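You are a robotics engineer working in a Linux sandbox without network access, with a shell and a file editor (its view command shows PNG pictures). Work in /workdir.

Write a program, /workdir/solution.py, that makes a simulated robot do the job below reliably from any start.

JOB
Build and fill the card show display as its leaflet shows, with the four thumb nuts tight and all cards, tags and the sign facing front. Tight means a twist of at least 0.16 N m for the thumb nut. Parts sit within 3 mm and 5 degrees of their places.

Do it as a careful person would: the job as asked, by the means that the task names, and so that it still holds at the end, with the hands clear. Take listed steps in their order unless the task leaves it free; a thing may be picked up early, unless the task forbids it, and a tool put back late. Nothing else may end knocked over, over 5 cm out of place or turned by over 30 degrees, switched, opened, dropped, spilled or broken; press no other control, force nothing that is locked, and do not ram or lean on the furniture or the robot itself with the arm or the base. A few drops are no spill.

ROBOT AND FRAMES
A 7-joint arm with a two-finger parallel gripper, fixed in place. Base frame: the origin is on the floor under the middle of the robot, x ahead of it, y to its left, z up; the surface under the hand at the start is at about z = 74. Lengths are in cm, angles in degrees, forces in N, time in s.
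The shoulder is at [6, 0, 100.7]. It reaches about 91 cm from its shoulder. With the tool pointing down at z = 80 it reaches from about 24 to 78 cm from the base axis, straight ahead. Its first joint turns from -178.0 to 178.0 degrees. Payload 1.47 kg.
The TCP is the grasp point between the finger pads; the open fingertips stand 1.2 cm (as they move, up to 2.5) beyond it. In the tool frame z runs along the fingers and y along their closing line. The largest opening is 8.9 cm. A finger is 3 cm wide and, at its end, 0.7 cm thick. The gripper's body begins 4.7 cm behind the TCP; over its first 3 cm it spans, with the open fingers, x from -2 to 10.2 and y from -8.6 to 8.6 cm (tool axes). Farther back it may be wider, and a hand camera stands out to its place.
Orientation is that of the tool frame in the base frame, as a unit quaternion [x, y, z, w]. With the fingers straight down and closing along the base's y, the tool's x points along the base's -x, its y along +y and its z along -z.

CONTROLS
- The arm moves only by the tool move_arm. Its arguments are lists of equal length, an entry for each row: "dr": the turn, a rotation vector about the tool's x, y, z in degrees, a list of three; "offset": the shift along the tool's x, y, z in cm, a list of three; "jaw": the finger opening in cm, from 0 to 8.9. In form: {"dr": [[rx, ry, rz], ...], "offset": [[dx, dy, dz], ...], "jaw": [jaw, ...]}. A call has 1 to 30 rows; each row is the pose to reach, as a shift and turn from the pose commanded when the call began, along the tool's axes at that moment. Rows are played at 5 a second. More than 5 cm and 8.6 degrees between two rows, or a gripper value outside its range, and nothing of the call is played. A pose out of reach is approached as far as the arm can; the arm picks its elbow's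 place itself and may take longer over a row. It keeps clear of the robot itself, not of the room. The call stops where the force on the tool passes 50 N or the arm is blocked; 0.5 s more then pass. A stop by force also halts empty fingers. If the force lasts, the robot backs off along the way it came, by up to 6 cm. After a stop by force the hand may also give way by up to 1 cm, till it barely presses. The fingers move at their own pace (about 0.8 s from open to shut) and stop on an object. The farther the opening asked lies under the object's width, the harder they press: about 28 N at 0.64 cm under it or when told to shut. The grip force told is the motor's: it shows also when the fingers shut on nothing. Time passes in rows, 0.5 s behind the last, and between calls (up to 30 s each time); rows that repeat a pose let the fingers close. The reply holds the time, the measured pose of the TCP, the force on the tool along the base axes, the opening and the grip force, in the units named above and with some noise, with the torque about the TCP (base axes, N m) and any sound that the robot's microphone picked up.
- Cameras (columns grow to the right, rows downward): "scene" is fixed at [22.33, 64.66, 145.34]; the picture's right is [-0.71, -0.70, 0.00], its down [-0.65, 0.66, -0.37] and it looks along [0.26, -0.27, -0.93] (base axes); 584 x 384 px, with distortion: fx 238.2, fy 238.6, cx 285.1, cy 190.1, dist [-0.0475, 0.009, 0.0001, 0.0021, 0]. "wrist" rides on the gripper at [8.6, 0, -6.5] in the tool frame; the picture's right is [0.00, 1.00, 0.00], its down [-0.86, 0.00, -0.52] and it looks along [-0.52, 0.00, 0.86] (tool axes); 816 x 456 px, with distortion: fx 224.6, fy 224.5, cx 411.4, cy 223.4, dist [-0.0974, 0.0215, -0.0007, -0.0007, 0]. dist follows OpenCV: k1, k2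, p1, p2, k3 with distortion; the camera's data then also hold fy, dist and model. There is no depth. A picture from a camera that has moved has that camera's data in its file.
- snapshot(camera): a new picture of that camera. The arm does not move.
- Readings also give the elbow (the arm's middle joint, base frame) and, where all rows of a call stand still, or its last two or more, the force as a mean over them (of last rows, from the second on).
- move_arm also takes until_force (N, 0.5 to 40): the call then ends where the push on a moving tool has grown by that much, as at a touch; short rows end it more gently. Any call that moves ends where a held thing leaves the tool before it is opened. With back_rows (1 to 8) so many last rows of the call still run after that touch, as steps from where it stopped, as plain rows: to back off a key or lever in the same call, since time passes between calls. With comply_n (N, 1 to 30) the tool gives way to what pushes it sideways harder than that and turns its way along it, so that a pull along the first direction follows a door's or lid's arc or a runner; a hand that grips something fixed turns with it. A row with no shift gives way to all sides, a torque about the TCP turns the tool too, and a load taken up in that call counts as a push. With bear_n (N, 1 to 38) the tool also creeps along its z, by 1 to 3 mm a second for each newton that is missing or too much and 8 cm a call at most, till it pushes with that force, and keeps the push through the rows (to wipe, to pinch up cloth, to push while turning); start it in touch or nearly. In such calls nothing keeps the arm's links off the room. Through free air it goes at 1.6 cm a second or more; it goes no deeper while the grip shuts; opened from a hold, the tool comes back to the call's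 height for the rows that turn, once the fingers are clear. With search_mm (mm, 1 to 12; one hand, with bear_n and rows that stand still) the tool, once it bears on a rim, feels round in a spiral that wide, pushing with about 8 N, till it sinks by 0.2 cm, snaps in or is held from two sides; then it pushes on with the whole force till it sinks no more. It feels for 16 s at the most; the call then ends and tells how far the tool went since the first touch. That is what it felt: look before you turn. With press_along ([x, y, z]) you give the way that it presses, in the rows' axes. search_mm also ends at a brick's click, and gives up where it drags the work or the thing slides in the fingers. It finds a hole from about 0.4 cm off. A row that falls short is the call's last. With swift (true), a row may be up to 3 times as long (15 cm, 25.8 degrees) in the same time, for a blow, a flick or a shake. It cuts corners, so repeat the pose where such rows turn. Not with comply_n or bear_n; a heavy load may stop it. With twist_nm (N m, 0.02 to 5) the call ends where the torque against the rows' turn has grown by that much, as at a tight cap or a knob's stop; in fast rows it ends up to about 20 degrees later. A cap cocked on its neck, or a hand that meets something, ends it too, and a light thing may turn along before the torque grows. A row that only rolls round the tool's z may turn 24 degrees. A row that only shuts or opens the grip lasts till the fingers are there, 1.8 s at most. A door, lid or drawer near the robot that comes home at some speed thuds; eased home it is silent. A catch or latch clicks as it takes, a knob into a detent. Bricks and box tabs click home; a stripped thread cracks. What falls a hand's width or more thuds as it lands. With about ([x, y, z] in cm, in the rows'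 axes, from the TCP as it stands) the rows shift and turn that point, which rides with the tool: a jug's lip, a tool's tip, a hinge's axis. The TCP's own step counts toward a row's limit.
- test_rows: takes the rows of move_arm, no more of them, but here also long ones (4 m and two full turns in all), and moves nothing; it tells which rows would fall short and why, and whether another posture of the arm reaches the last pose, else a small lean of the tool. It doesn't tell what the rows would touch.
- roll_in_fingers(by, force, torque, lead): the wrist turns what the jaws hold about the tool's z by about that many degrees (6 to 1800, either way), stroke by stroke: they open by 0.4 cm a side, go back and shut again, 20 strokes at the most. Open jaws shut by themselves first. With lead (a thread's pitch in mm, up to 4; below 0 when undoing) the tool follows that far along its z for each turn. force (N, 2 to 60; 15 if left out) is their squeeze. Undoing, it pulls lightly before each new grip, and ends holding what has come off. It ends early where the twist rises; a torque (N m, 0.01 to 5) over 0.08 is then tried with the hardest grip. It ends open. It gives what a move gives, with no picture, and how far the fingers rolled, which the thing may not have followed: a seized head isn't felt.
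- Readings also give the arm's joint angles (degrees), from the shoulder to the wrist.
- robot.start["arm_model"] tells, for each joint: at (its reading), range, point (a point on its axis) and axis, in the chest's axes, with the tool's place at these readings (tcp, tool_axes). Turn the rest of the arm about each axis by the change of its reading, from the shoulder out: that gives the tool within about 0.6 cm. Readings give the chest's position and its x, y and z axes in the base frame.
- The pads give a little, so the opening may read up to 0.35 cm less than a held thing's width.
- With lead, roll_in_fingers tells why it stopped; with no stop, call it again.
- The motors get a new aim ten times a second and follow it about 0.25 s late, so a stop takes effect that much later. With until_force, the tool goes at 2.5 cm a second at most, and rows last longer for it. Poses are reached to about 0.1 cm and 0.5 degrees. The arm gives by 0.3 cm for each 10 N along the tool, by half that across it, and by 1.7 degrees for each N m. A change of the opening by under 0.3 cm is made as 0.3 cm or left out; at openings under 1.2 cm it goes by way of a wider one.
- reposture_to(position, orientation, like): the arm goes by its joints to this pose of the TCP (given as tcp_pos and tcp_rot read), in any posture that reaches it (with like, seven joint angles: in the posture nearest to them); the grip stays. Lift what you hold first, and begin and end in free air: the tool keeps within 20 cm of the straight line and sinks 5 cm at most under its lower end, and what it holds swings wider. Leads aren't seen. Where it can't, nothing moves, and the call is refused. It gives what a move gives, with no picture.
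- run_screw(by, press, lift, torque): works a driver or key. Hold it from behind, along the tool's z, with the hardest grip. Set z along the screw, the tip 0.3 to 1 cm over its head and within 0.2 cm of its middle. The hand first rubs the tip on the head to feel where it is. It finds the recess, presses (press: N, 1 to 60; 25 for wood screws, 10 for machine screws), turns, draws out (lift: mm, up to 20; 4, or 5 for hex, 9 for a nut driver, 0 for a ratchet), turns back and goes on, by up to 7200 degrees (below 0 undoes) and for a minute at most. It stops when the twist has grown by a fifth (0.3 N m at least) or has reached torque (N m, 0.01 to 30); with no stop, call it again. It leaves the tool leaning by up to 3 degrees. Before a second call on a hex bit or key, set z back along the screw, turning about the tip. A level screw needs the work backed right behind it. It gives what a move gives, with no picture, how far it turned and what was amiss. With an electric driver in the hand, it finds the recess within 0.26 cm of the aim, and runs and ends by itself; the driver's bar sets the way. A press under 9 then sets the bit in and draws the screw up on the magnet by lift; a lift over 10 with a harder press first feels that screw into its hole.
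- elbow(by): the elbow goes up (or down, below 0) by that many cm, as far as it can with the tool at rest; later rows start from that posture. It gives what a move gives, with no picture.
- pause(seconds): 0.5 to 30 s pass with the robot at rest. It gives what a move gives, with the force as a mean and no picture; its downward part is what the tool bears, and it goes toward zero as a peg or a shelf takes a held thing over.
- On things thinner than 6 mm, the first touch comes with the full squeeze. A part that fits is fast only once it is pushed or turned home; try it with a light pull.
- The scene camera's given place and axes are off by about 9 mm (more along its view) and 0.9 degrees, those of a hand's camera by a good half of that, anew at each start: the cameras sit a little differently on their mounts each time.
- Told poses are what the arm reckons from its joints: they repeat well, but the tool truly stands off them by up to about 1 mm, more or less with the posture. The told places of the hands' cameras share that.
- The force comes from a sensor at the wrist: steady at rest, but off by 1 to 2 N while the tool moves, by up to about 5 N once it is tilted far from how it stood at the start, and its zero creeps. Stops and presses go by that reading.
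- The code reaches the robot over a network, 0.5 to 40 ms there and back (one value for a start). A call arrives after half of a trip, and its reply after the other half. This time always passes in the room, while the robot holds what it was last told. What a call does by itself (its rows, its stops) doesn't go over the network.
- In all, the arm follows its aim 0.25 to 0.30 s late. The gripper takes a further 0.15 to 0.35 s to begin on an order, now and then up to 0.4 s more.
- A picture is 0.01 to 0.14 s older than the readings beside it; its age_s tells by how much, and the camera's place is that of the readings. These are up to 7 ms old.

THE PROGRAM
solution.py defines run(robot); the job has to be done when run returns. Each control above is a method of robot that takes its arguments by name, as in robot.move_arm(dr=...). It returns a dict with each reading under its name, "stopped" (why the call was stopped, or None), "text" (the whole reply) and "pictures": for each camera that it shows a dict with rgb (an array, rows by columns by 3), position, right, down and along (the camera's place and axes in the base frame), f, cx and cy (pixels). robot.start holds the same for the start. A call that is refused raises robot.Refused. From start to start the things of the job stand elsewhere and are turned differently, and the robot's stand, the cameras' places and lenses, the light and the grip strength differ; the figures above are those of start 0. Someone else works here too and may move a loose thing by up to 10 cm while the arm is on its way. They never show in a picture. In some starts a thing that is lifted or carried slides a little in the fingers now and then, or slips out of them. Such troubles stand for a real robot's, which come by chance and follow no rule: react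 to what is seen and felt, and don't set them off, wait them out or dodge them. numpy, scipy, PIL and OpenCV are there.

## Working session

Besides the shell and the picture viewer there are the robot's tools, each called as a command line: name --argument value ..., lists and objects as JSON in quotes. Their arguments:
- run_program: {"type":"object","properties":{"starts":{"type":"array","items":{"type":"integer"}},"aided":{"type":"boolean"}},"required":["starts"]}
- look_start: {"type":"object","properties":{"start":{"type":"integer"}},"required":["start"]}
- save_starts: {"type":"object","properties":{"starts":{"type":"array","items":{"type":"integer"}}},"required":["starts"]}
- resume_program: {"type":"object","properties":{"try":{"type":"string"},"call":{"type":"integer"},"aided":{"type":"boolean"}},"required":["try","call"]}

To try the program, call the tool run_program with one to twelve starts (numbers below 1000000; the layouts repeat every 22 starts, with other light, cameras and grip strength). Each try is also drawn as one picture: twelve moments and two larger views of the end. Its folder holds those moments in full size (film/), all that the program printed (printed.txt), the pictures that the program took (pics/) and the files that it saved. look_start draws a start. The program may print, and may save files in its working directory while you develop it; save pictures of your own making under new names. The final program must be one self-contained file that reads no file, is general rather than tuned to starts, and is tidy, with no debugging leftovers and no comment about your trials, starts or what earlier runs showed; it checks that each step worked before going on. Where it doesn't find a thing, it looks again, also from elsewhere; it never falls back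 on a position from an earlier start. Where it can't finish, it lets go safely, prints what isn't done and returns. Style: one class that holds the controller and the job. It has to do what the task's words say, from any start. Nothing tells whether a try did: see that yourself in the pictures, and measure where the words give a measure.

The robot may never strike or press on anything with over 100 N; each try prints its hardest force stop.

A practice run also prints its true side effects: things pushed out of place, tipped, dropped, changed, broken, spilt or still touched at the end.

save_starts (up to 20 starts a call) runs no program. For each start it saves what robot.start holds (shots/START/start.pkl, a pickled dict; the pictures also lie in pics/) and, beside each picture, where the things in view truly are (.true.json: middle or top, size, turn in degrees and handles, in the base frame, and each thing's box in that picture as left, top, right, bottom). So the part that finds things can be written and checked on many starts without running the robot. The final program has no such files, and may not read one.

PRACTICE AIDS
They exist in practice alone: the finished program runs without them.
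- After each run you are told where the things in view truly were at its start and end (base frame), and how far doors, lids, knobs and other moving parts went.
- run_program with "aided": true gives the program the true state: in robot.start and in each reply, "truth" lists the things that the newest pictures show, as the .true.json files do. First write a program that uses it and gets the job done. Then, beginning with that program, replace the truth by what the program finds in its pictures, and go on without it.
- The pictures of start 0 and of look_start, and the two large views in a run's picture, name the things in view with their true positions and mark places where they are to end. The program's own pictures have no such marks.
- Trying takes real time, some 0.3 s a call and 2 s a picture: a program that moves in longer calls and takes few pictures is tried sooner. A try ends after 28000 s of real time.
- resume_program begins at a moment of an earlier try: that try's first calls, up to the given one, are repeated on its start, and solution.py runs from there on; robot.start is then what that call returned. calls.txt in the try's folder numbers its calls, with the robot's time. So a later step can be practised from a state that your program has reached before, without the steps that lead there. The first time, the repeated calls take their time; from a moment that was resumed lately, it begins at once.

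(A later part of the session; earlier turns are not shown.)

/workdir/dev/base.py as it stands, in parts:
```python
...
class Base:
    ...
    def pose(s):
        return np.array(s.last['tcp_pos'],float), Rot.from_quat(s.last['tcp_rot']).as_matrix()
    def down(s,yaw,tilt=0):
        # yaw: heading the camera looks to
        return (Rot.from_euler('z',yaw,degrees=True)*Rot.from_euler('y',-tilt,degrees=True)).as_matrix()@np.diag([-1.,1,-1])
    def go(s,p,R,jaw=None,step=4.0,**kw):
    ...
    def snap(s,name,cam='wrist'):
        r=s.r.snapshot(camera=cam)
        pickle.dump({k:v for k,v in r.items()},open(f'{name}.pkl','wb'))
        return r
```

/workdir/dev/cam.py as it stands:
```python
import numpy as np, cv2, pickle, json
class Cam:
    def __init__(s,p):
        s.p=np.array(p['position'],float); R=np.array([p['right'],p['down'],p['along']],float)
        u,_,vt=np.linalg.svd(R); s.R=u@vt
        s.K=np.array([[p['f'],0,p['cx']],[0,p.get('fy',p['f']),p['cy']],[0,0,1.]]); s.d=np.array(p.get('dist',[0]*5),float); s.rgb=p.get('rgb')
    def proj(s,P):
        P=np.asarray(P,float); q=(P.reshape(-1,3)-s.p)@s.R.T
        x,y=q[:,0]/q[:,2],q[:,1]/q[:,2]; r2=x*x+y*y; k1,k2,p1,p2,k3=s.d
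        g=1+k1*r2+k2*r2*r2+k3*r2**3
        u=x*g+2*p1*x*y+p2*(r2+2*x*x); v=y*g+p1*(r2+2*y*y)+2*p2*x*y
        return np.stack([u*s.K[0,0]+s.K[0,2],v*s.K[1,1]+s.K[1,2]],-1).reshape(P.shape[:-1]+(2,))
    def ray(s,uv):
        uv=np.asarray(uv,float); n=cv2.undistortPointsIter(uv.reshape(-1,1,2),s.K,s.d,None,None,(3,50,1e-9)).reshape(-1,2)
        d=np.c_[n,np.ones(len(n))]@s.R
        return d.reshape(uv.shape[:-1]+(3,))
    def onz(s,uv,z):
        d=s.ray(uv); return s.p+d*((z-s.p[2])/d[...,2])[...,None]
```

View /workdir/view/a.png

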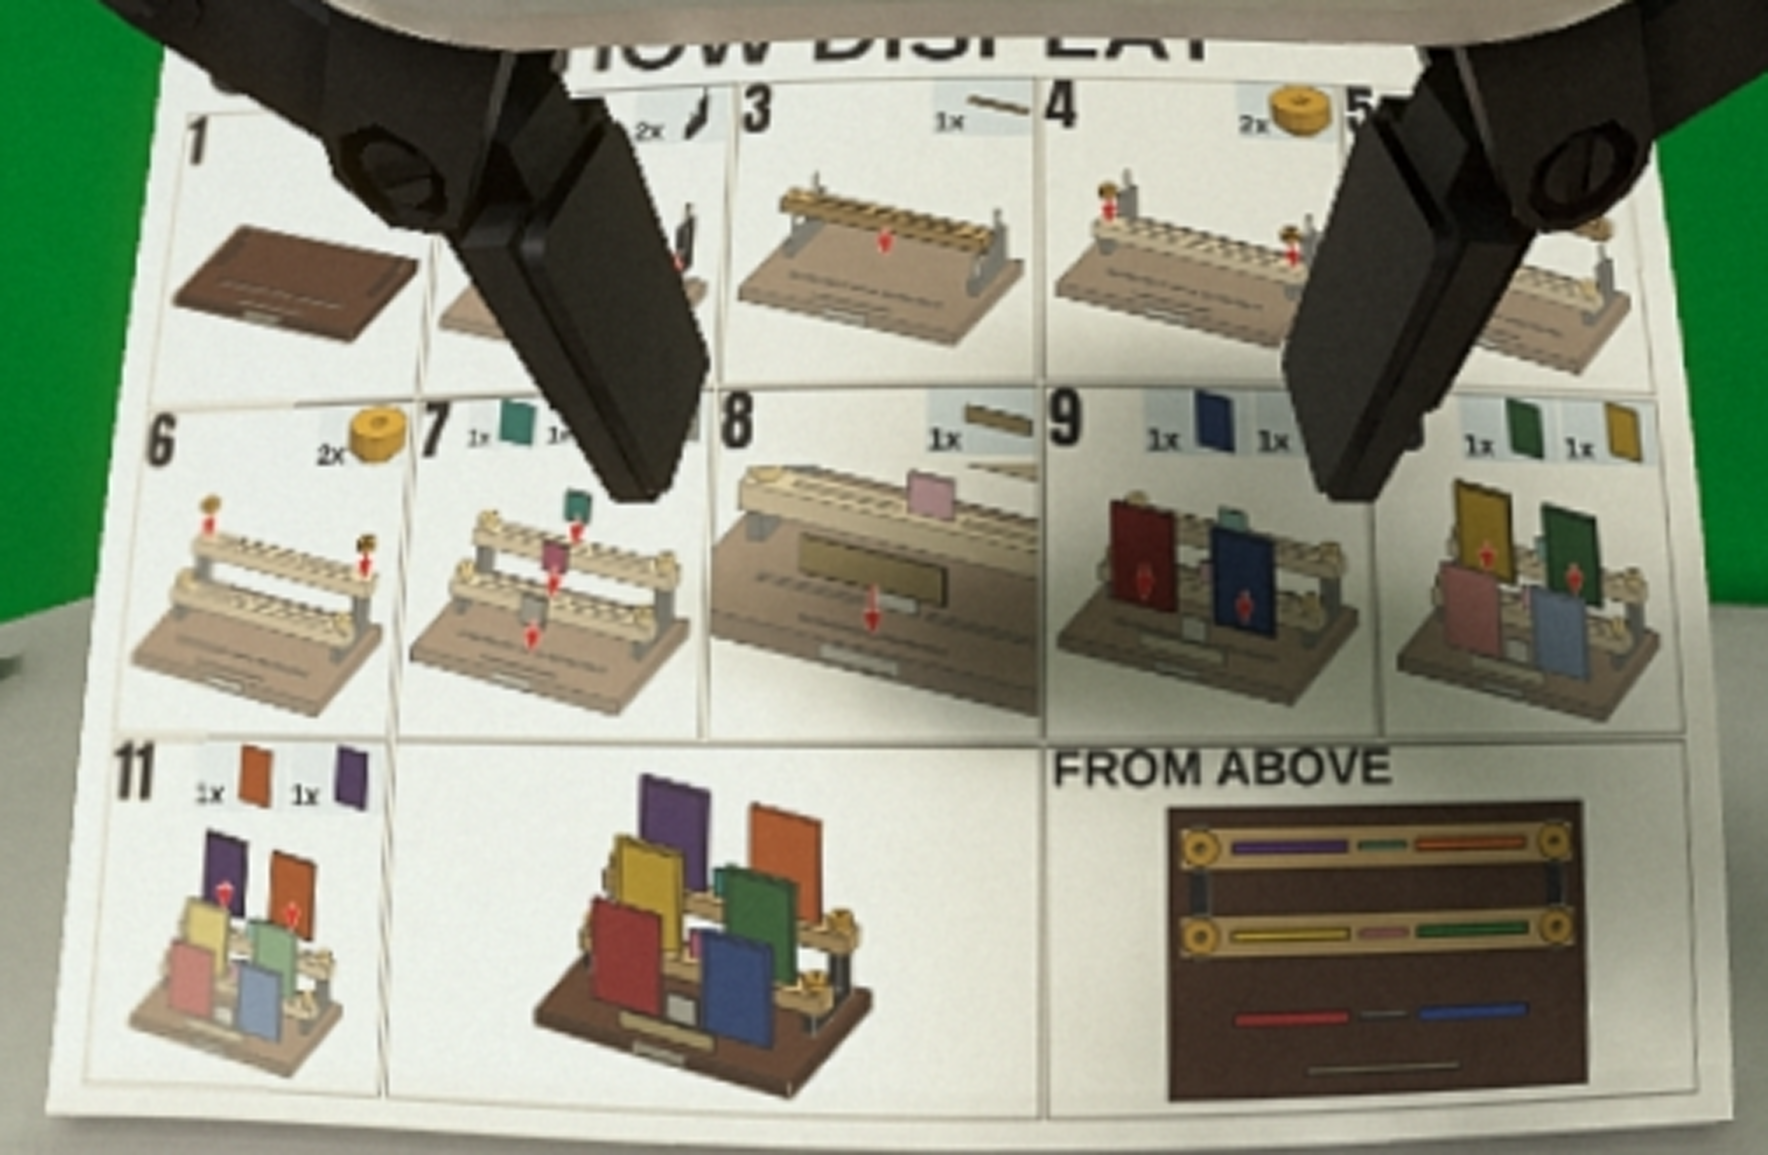

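View /workdir/runs/004_start0/film.png

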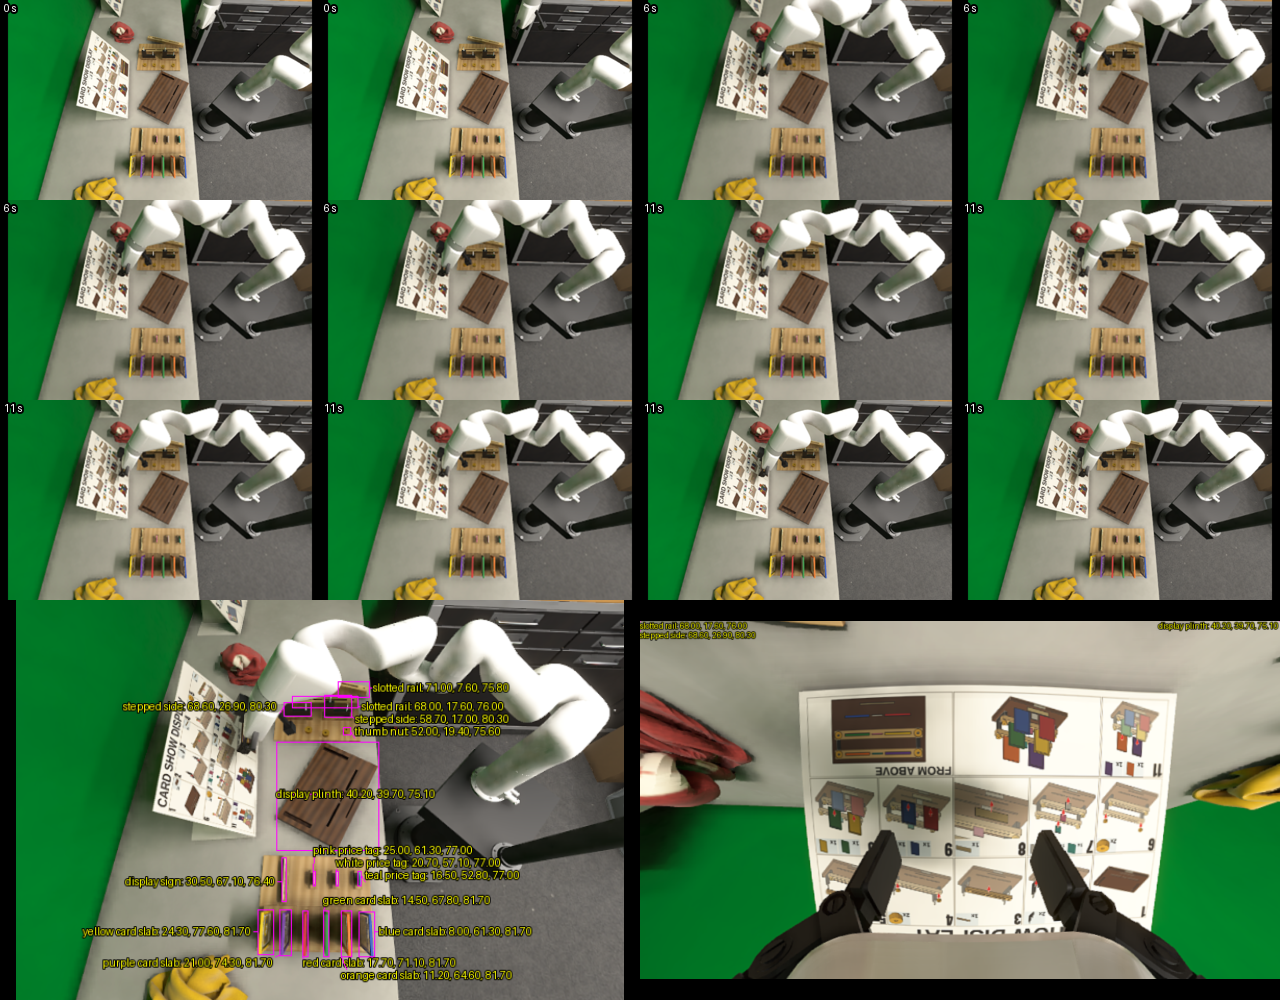

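```bash
cd /workdir; cat >> dev/base.py <<'E'
    # ---- kinematics
    def kin_init(s):
        m=s.r.start['arm_model']; s.q0=np.radians(m['at']); s.rng=np.radians(m['range'])
        c=np.array(s.r.start['chest position']); s.pt=np.array(m['point'])+c; s.ax=np.array(m['axis'],float); s.ax/=np.linalg.norm(s.ax,axis=1)[:,None]
        s.t0=np.array(m['tcp'])+c; s.R0=Rot.from_matrix(np.array(m['tool_axes']).T).as_matrix()
    def fk(s,q):
        R=np.eye(3); t=np.zeros(3); P=[];A=[]
        Rs=Rot.from_rotvec(s.ax*(q-s.q0)[:,None]).as_matrix()
        for i in range(7):
            P.append(R@s.pt[i]+t); A.append(R@s.ax[i])
            t=t+R@(s.pt[i]-Rs[i]@s.pt[i]); R=R@Rs[i]
        p=R@s.t0+t; P=np.array(P);A=np.array(A)
        return p,R@s.R0,np.vstack([np.cross(A,p-P).T,30*A.T])
    def ik(s,p,R):
        az=np.arctan2(p[1],p[0]-6); h=np.arctan2(-R[1,0],-R[0,0])
        q=np.array([az,0.2,0,1.9,0,1.5,(az-h)%(2*np.pi)-np.pi])
        for i in range(80):
            pp,RR,J=s.fk(q); e=np.r_[p-pp,30*Rot.from_matrix(R@RR.T).as_rotvec()]
            W=np.array([1,1,.05,1,1,1,1]); Jw=J*W
            dq=W*(Jw.T@np.linalg.solve(Jw@Jw.T+1.0*np.eye(6),e)); q=q+dq*min(1,.3/np.abs(dq).max())
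            q[3]=min(q[3],np.radians(158))
            if np.linalg.norm(e)<.01: break
        q[6]=(q[6]+np.pi)%(2*np.pi)-np.pi
        return np.degrees(q),np.linalg.norm(e)
    def jump(s,p,R):
        q,e=s.ik(np.array(p,float),R)
        try:
            s.last=s.r.reposture_to(position=[float(a) for a in p],orientation=Rot.from_matrix(R).as_quat().tolist(),like=q.tolist())
        except s.r.Refused as ex: print('refused',ex)
        print('jump',np.round(q),round(e,2),s.last['joint angles'],s.last['clock'],s.last['stopped'])
    def look(s,name,target,heading,pitch,dist,jump=True):
        # camera looks at target along heading, pitch below the horizon
        R=s.down(heading,59-pitch); along=R@np.array([-.52,0,.86])
        p=np.array(target)-dist*along-R@np.array([8.6,0,-6.5])
        if jump:
            p0,R0=s.pose()
            if p0[2]<101: s.go([p0[0],p0[1],101],R0)
            s.jump([p[0],p[1],max(p[2],101)],R)
        s.go(p,R); print(name,np.round(p,1),s.last['tcp_pos'])
        return s.snap(name)
E
cat dev/base.py > solution.py; cat >> solution.py <<'E'
def run(robot):
    b=Base(robot); b.kin_init()
    b.look('p0',[40.2,39.7,76.2],200,70,24)
    print(b.last['text']); print(b.last['pictures'].keys())
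    b.look('p1',[40.2,39.7,76.2],18,50,24)
    b.look('p2',[40.2,39.7,76.2],110,70,18)
    b.look('p3',[40.2,39.7,76.2],-70,70,18)
    b.look('k0',[58.7,17,80],-45,45,17)
    b.look('k1',[58.7,17,80],135,50,18)
    b.look('k2',[58.7,17,80],45,45,17)
    b.look('k3',[60,18,78],-135,75,22)
    b.look('k4',[66,13,77],-45,70,18)
    b.look('t0',[18,54,77],45,35,15)
    b.look('t1',[27,63,77],45,45,17)
    b.look('t2',[20,56,77],225,65,22)
    b.look('c0',[8,61.3,82],45,30,20)
    b.look('c1',[14.5,67.8,82],135,45,22)
E
```

```text
(no output)
```

run_program --starts '[0]'

```text
start 0: the program ran to its end; ended at 93 s after 56 calls; force stops 0; side effects: none; picture: runs/005_start0/film.png
truly, at the start (base frame, cm): display plinth middle [40.2, 39.7, 75.1], turned -72.0 degrees; slotted rail middle [68.0, 17.6, 76.0], turned 45.0 degrees; slotted rail middle [71.0, 7.6, 75.8], turned 27.0 degrees; stepped side middle [58.7, 17.0, 80.3], turned -45.0 degrees; stepped side middle [68.6, 26.9, 80.3], turned -45.0 degrees; red card slab middle [17.7, 71.1, 81.7], turned -45.0 degrees; blue card slab middle [8.0, 61.3, 81.7], turned -45.0 degrees; yellow card slab middle [24.3, 77.6, 81.7], turned -45.0 degrees; green card slab middle [14.5, 67.8, 81.7], turned -45.0 degrees; purple card slab middle [21.0, 74.3, 81.7], turned -45.0 degrees; orange card slab middle [11.2, 64.6, 81.7], turned -45.0 degrees; white price tag middle [20.7, 57.1, 77.0], turned -45.0 degrees; pink price tag middle [25.0, 61.3, 77.0], turned -45.0 degrees; teal price tag middle [16.5, 52.8, 77.0], turned -45.0 degrees; display sign middle [30.5, 67.1, 76.4], turned -45.0 degrees; thumb nut middle [52.0, 19.4, 75.6], turned 135.0 degrees
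truly, at the end (base frame, cm): display plinth middle [40.2, 39.7, 75.1], turned -72.0 degrees; slotted rail middle [68.0, 17.6, 76.0], turned 45.0 degrees; slotted rail middle [71.0, 7.6, 75.8], turned 27.0 degrees; stepped side middle [58.7, 17.0, 80.3], turned -45.0 degrees; stepped side middle [68.6, 26.9, 80.3], turned -45.0 degrees; red card slab middle [17.7, 71.1, 81.7], turned -45.0 degrees; blue card slab middle [8.0, 61.3, 81.7], turned -45.0 degrees; yellow card slab middle [24.3, 77.6, 81.7], turned -45.0 degrees; green card slab middle [14.5, 67.8, 81.7], turned -45.0 degrees; purple card slab middle [21.0, 74.3, 81.7], turned -45.0 degrees; orange card slab middle [11.2, 64.6, 81.7], turned -45.0 degrees; white price tag middle [20.7, 57.1, 77.0], turned -45.0 degrees; pink price tag middle [25.0, 61.3, 77.0], turned -45.0 degrees; teal price tag middle [16.5, 52.8, 77.0], turned -45.0 degrees; display sign middle [30.5, 67.1, 76.4], turned -45.0 degrees; thumb nut middle [52.0, 19.4, 75.6], turned 135.0 degrees
jump [ 51.   4.   0. 108.  -7.  59.  34.] 0.0 [61.4, 3.8, -10.9, 108.1, -5.7, 58.8, 33.1] 5.1 None
p0 [41.2 40.1 90.8] [41.18, 40.06, 90.81]
clock: 6.4
tcp_pos: [41.18, 40.06, 90.81]
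tcp_rot: [0.98, 0.174, 0.095, -0.016]
wrist_force: [0.0, -0.1, -0.2]
moment: [0.03, -0.02, 0.0]
gripper_width: 8.87
finger_force: 0.1
joint angles: [60.1, 9.5, -10.0, 118.5, -5.8, 42.8, 34.2]
elbow: [11.8, 8.2, 128.67]
joints allow a turn about the tool's z of: [140.0, -210.0]
chest position: [0.01, -0.01, 100.68]
chest axes: [[1.0, 0.0, 0.0], [0.0, 1.0, 0.0], [0.0, 0.0, 1.0]]
dict_keys([])
jump [  55.   -6.    0.  119.   -6.   61. -140.] 0.0 [59.1, -6.2, -3.4, 118.7, -7.0, 60.4, -139.3] 11.9 None
p1 [34.5 37.8 89.6] [34.47, 37.82, 89.47]
jump [ 54.  15.   0.  90.  -9.  81. 126.] 0.0 [54.2, 15.2, 0.0, 90.1, -9.2, 81.0, 126.2] 20.5 None
p2 [39.9 40.6 85.2] [39.85, 40.54, 85.06]
jump [ 44.   4.  -0. 106.  11.  65. -70.] 0.0 [36.0, 4.4, 8.5, 106.3, 10.3, 65.0, -69.5] 28.1 None
p3 [40.5 38.8 85.2] [40.46, 38.84, 85.1]
jump [  25.    9.    0.  101.  -14.   66. -105.] 0.0 [23.5, 9.0, 1.8, 100.7, -14.8, 66.2, -104.2] 33.4 None
k0 [57.1 18.6 87.8] [57.19, 18.49, 87.77]
jump [13. 22. -0. 81.  8. 82. 56.] 0.0 [13.9, 21.8, -1.2, 80.8, 7.8, 82.4, 56.5] 41.2 None
k1 [60.2 15.5 88.8] [60.2, 15.45, 88.66]
jump [ 14.   2.  -0. 111.   9.  55. 145.] 0.01 [17.6, 2.1, -3.4, 111.0, 8.6, 55.3, 145.4] 46.7 None
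k2 [57.1 15.4 87.8] [57.15, 15.48, 87.78]
jump [ 15.   6.  -0. 107.  10.  53. -34.] 0.01 [11.5, 6.3, 4.2, 106.7, 9.0, 53.4, -34.1] 54.0 None
k3 [59.5 17.5 90.7] [59.53, 17.53, 90.69]
jump [   8.   39.    0.   54.    9.   94. -127.] 0.0 [6.0, 38.8, 3.7, 54.4, 6.5, 93.1, -126.0] 59.4 None
k4 [66.7 12.3 86. ] [66.52, 12.28, 85.87]
jump [  83.   -1.    0.  118.  -21.   46. -130.] 0.0 [73.5, -1.3, 9.8, 118.0, -20.4, 46.1, -129.5] 64.8 None
t0 [16.7 52.7 83.2] [16.79, 52.69, 83.17]
jump [  75.   24.   -0.   82.   -8.   62. -147.] 0.01 [72.4, 24.2, 2.9, 81.5, -9.1, 62.5, -146.7] 69.9 None
t1 [25.4 61.4 84.8] [25.5, 61.47, 84.81]
jump [76. 18.  0. 88. -3. 69. 32.] 0.0 [76.3, 18.4, 0.0, 87.6, -3.2, 68.9, 32.4] 77.7 None
t2 [21.1 57.1 89.6] [21.12, 57.07, 89.58]
jump [ 100.    5.    0.  110.  -31.   51. -108.] 0.0 [88.8, 5.5, 12.0, 110.3, -32.6, 51.5, -106.8] 83.8 None
c0 [ 3.2 56.5 90.5] [3.2, 56.53, 90.48]
jump [ 75.  30.   0.  72.  13.  72. 116.] 0.0 [75.6, 29.8, -1.4, 71.9, 13.7, 71.6, 115.7] 91.6 None
c1 [18.6 63.7 93.4] [18.53, 63.72, 93.38]
```

```bash
cd /workdir; cat > dev/mont.py <<'E'
import sys,pickle,cv2,numpy as np
d=sys.argv[1]; names=sys.argv[2:]
ims=[pickle.load(open(f'{d}/{n}.pkl','rb'))['pictures']['wrist']['rgb'][...,::-1].copy() for n in names]
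for i,n in zip(ims,names): cv2.putText(i,n,(5,20),0,.7,(0,0,255),2)
if len(ims)%2: ims.append(ims[0]*0)
cv2.imwrite('view/a.png',np.vstack([np.hstack(ims[i:i+2]) for i in range(0,len(ims),2)]))
E
python3 dev/mont.py runs/005_start0 p0 p1 p2 p3; cp view/a.png view/b.png; python3 dev/mont.py runs/005_start0 k0 k1 k2 k3 k4 t0; cp view/a.png view/c.png;  python3 dev/mont.py runs/005_start0 t1 t2 c0 c1
```

```text
(no output)
```

View /workdir/view/b.png

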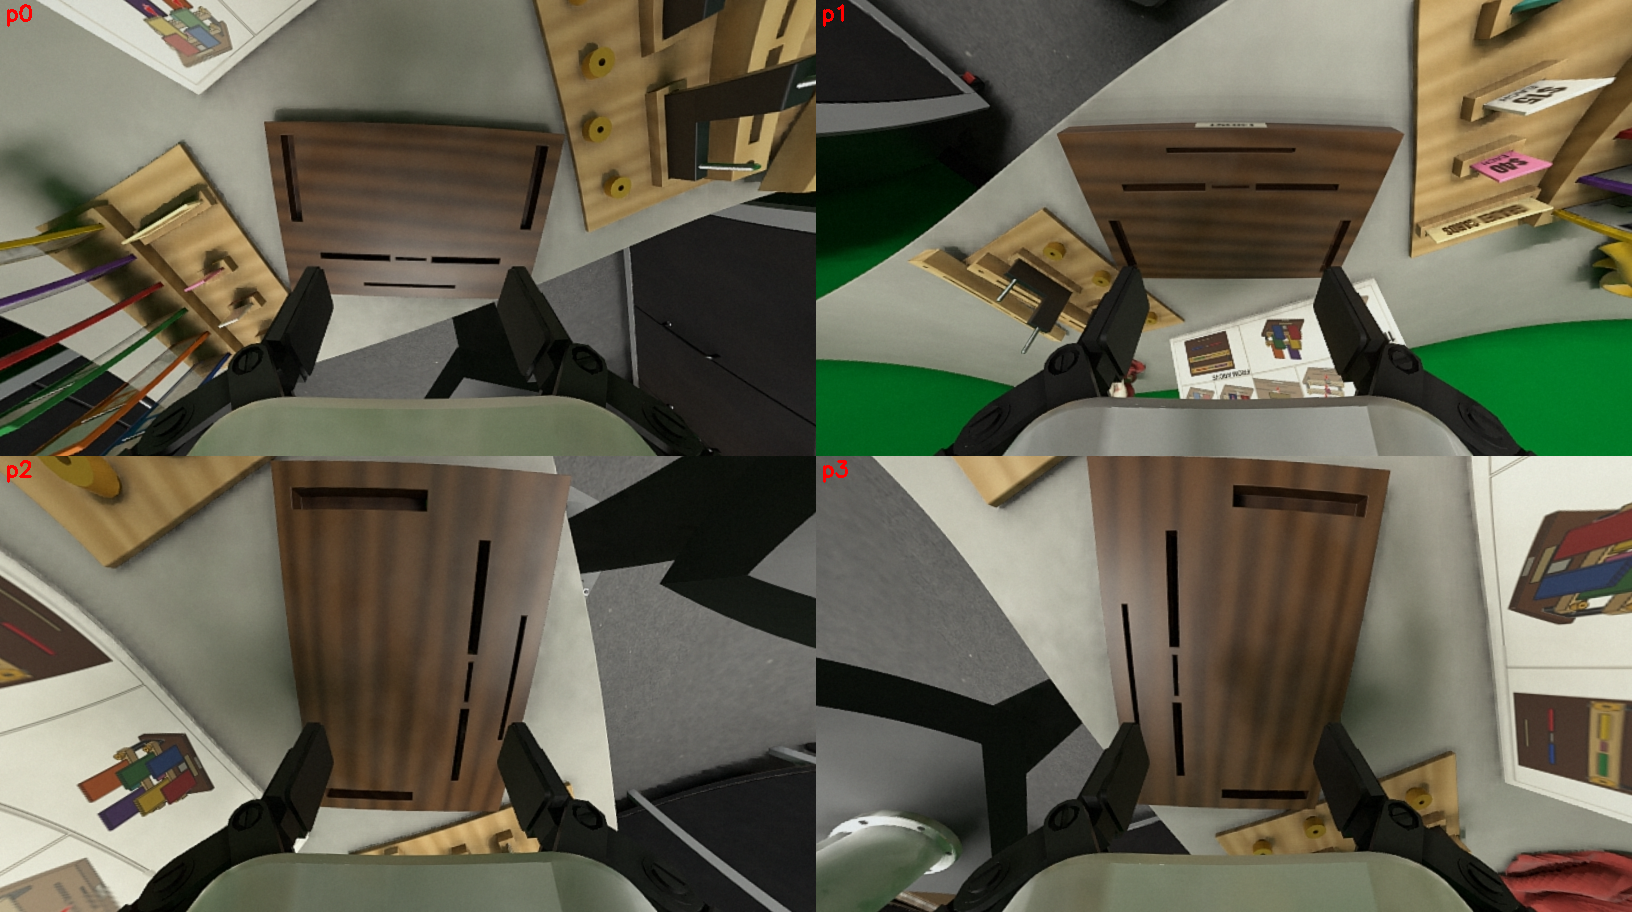

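View /workdir/view/c.png

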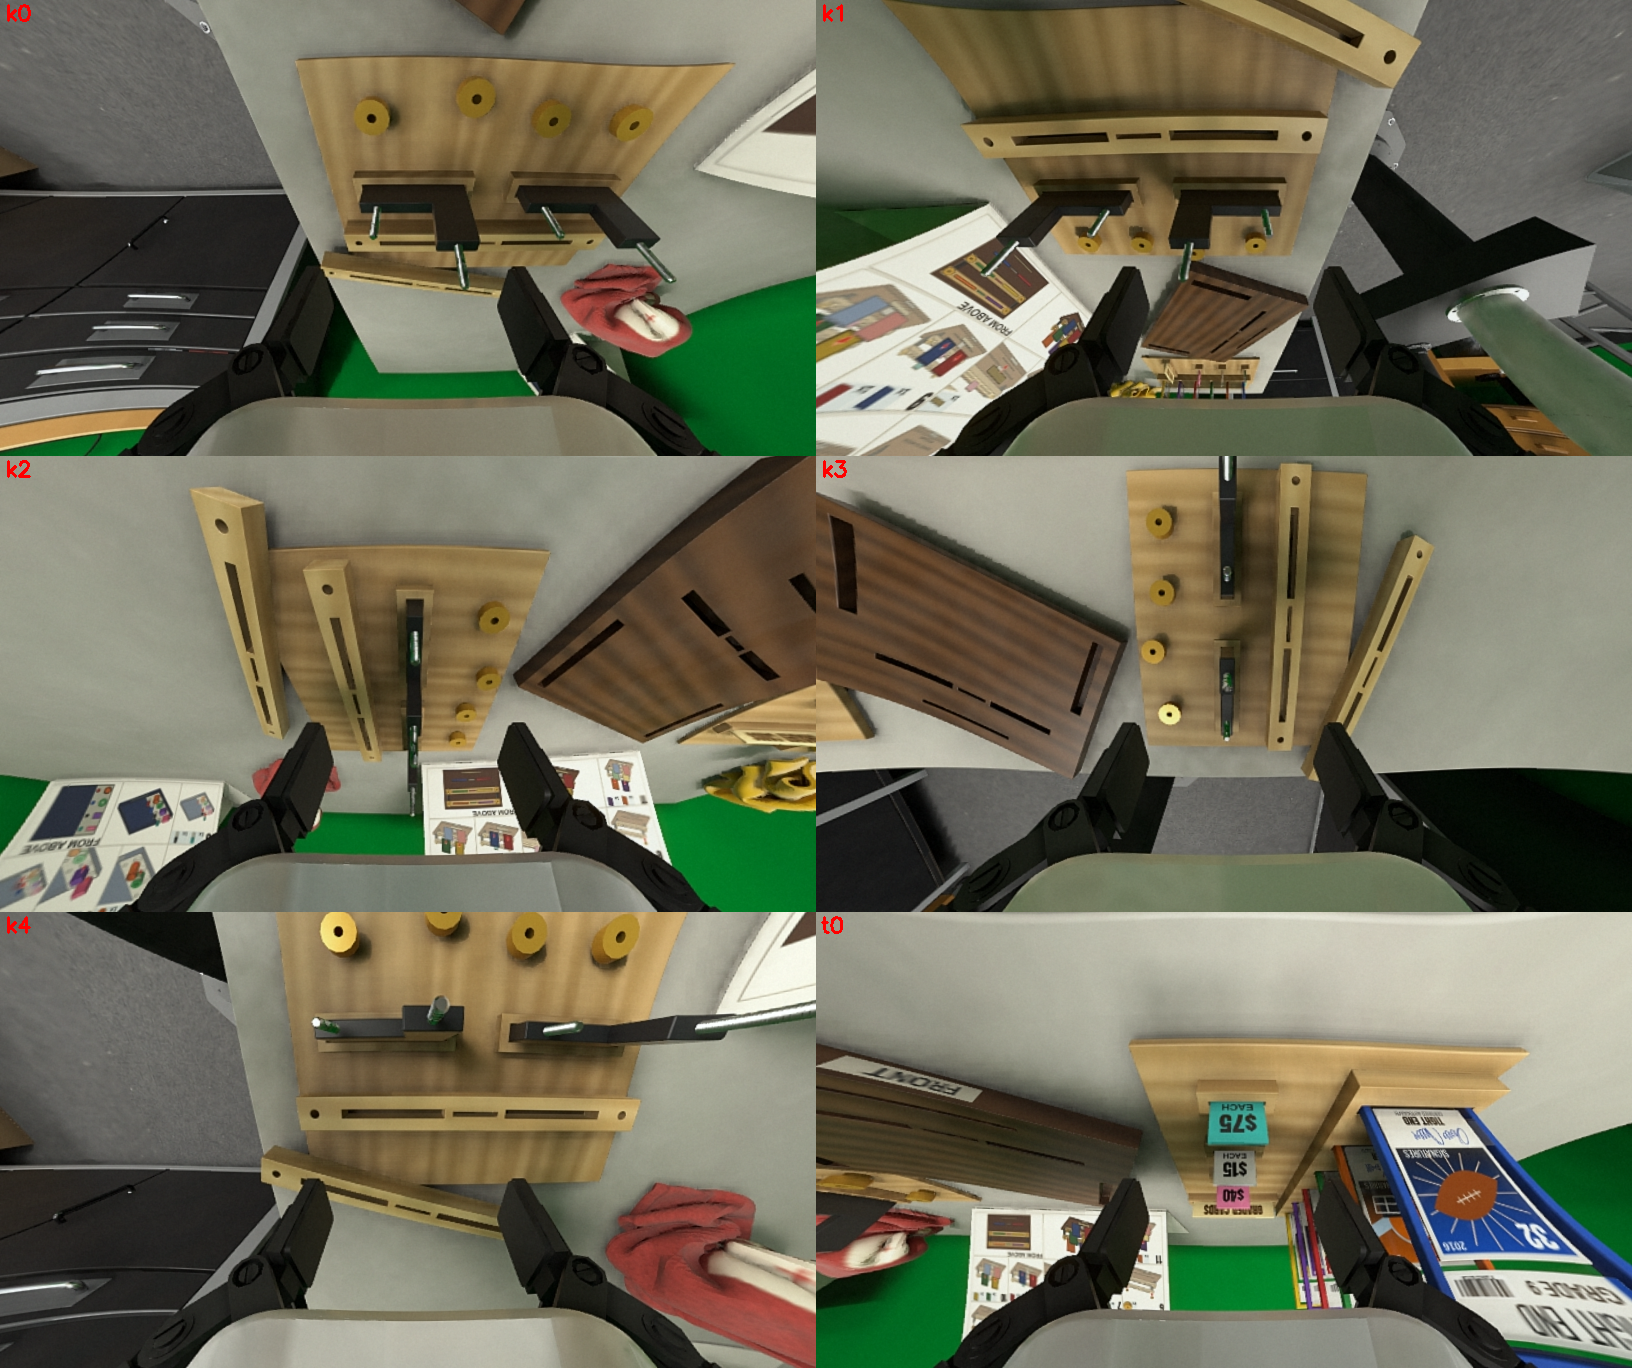

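View /workdir/view/a.png

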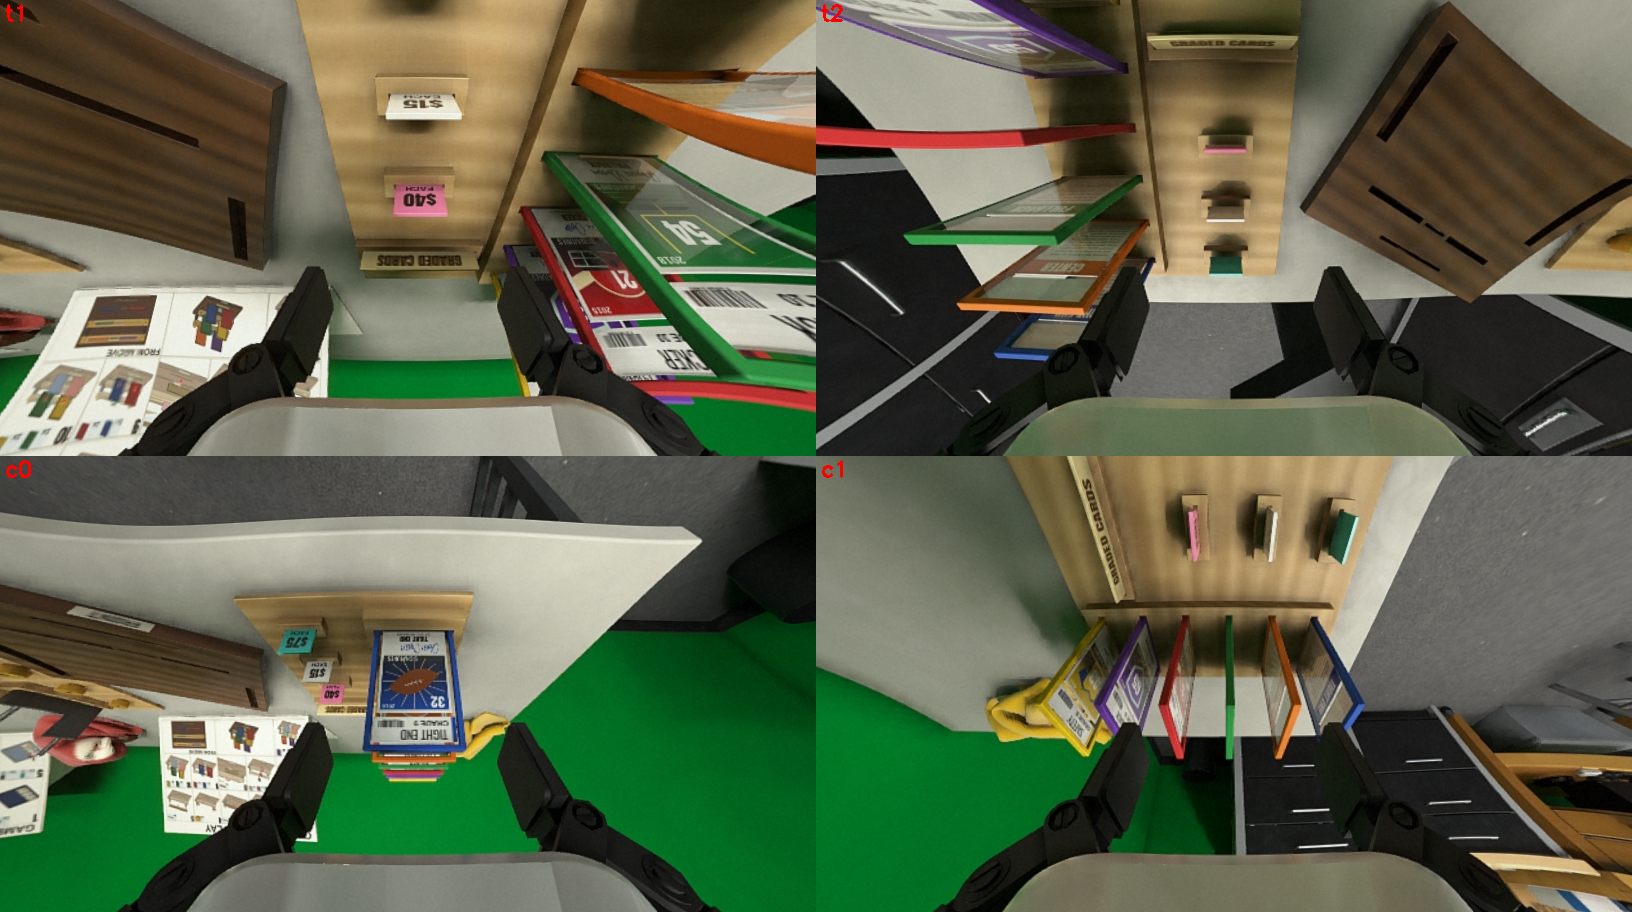

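```bash
cd /workdir; cat >> dev/cam.py <<'E'
from scipy.spatial.transform import Rotation as Rot
def load(path,delta=None):
    d=pickle.load(open(path,'rb')); c=Cam(d['pictures']['wrist']); c.d0=d; c.p0=c.p.copy(); c.R0=c.R.copy()
    if delta is not None: setdelta(c,delta)
    return c
def setdelta(c,delta):
    c.R=Rot.from_rotvec(delta[3:]).as_matrix()@c.R0; c.p=c.p0+c.R0.T@delta[:3]
def T(p,yaw=0,rv=None):
    M=np.eye(4); M[:3,:3]=Rot.from_euler('z',yaw,degrees=True).as_matrix(); M[:3,3]=p
    if rv is not None: M[:3,:3]=M[:3,:3]@Rot.from_rotvec(rv).as_matrix()
    return M
def rect(c,M,o,ex,ey,xr,yr,res,grid=True):
    xs=np.arange(xr[0],xr[1],res); ys=np.arange(yr[1],yr[0],-res); X,Y=np.meshgrid(xs,ys)
    P=np.array(o)+X[...,None]*np.array(ex)+Y[...,None]*np.array(ey); P=P@M[:3,:3].T+M[:3,3]
    uv=c.proj(P).astype(np.float32); im=cv2.remap(c.rgb,uv[...,0],uv[...,1],cv2.INTER_CUBIC)[...,::-1].copy()
    if grid:
        for x in range(int(np.ceil(xr[0])),int(xr[1])+1):
            for y in range(int(np.ceil(yr[0])),int(yr[1])+1):
                cv2.circle(im,(int(round((x-xr[0])/res)),int(round((yr[1]-y)/res))),2 if x%5==0 and y%5==0 else 1,(255,255,0) if x%5 or y%5 else (0,0,255),-1)
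    return im
E
cat > dev/t.py <<'E'
import sys; sys.path.insert(0,'dev')
from cam import *
M=T([40.2,39.7,76.2],-72)
ims=[rect(load(f'runs/005_start0/{n}.pkl'),M,[0,0,0],[1,0,0],[0,1,0],(-16,16),(-11,11),.04) for n in ('p0','p1','p2','p3')]
cv2.imwrite('view/a.png',np.vstack([np.hstack(ims[:2]),np.hstack(ims[2:])]))
E
python3 dev/t.py
```

```text
(no output)
```

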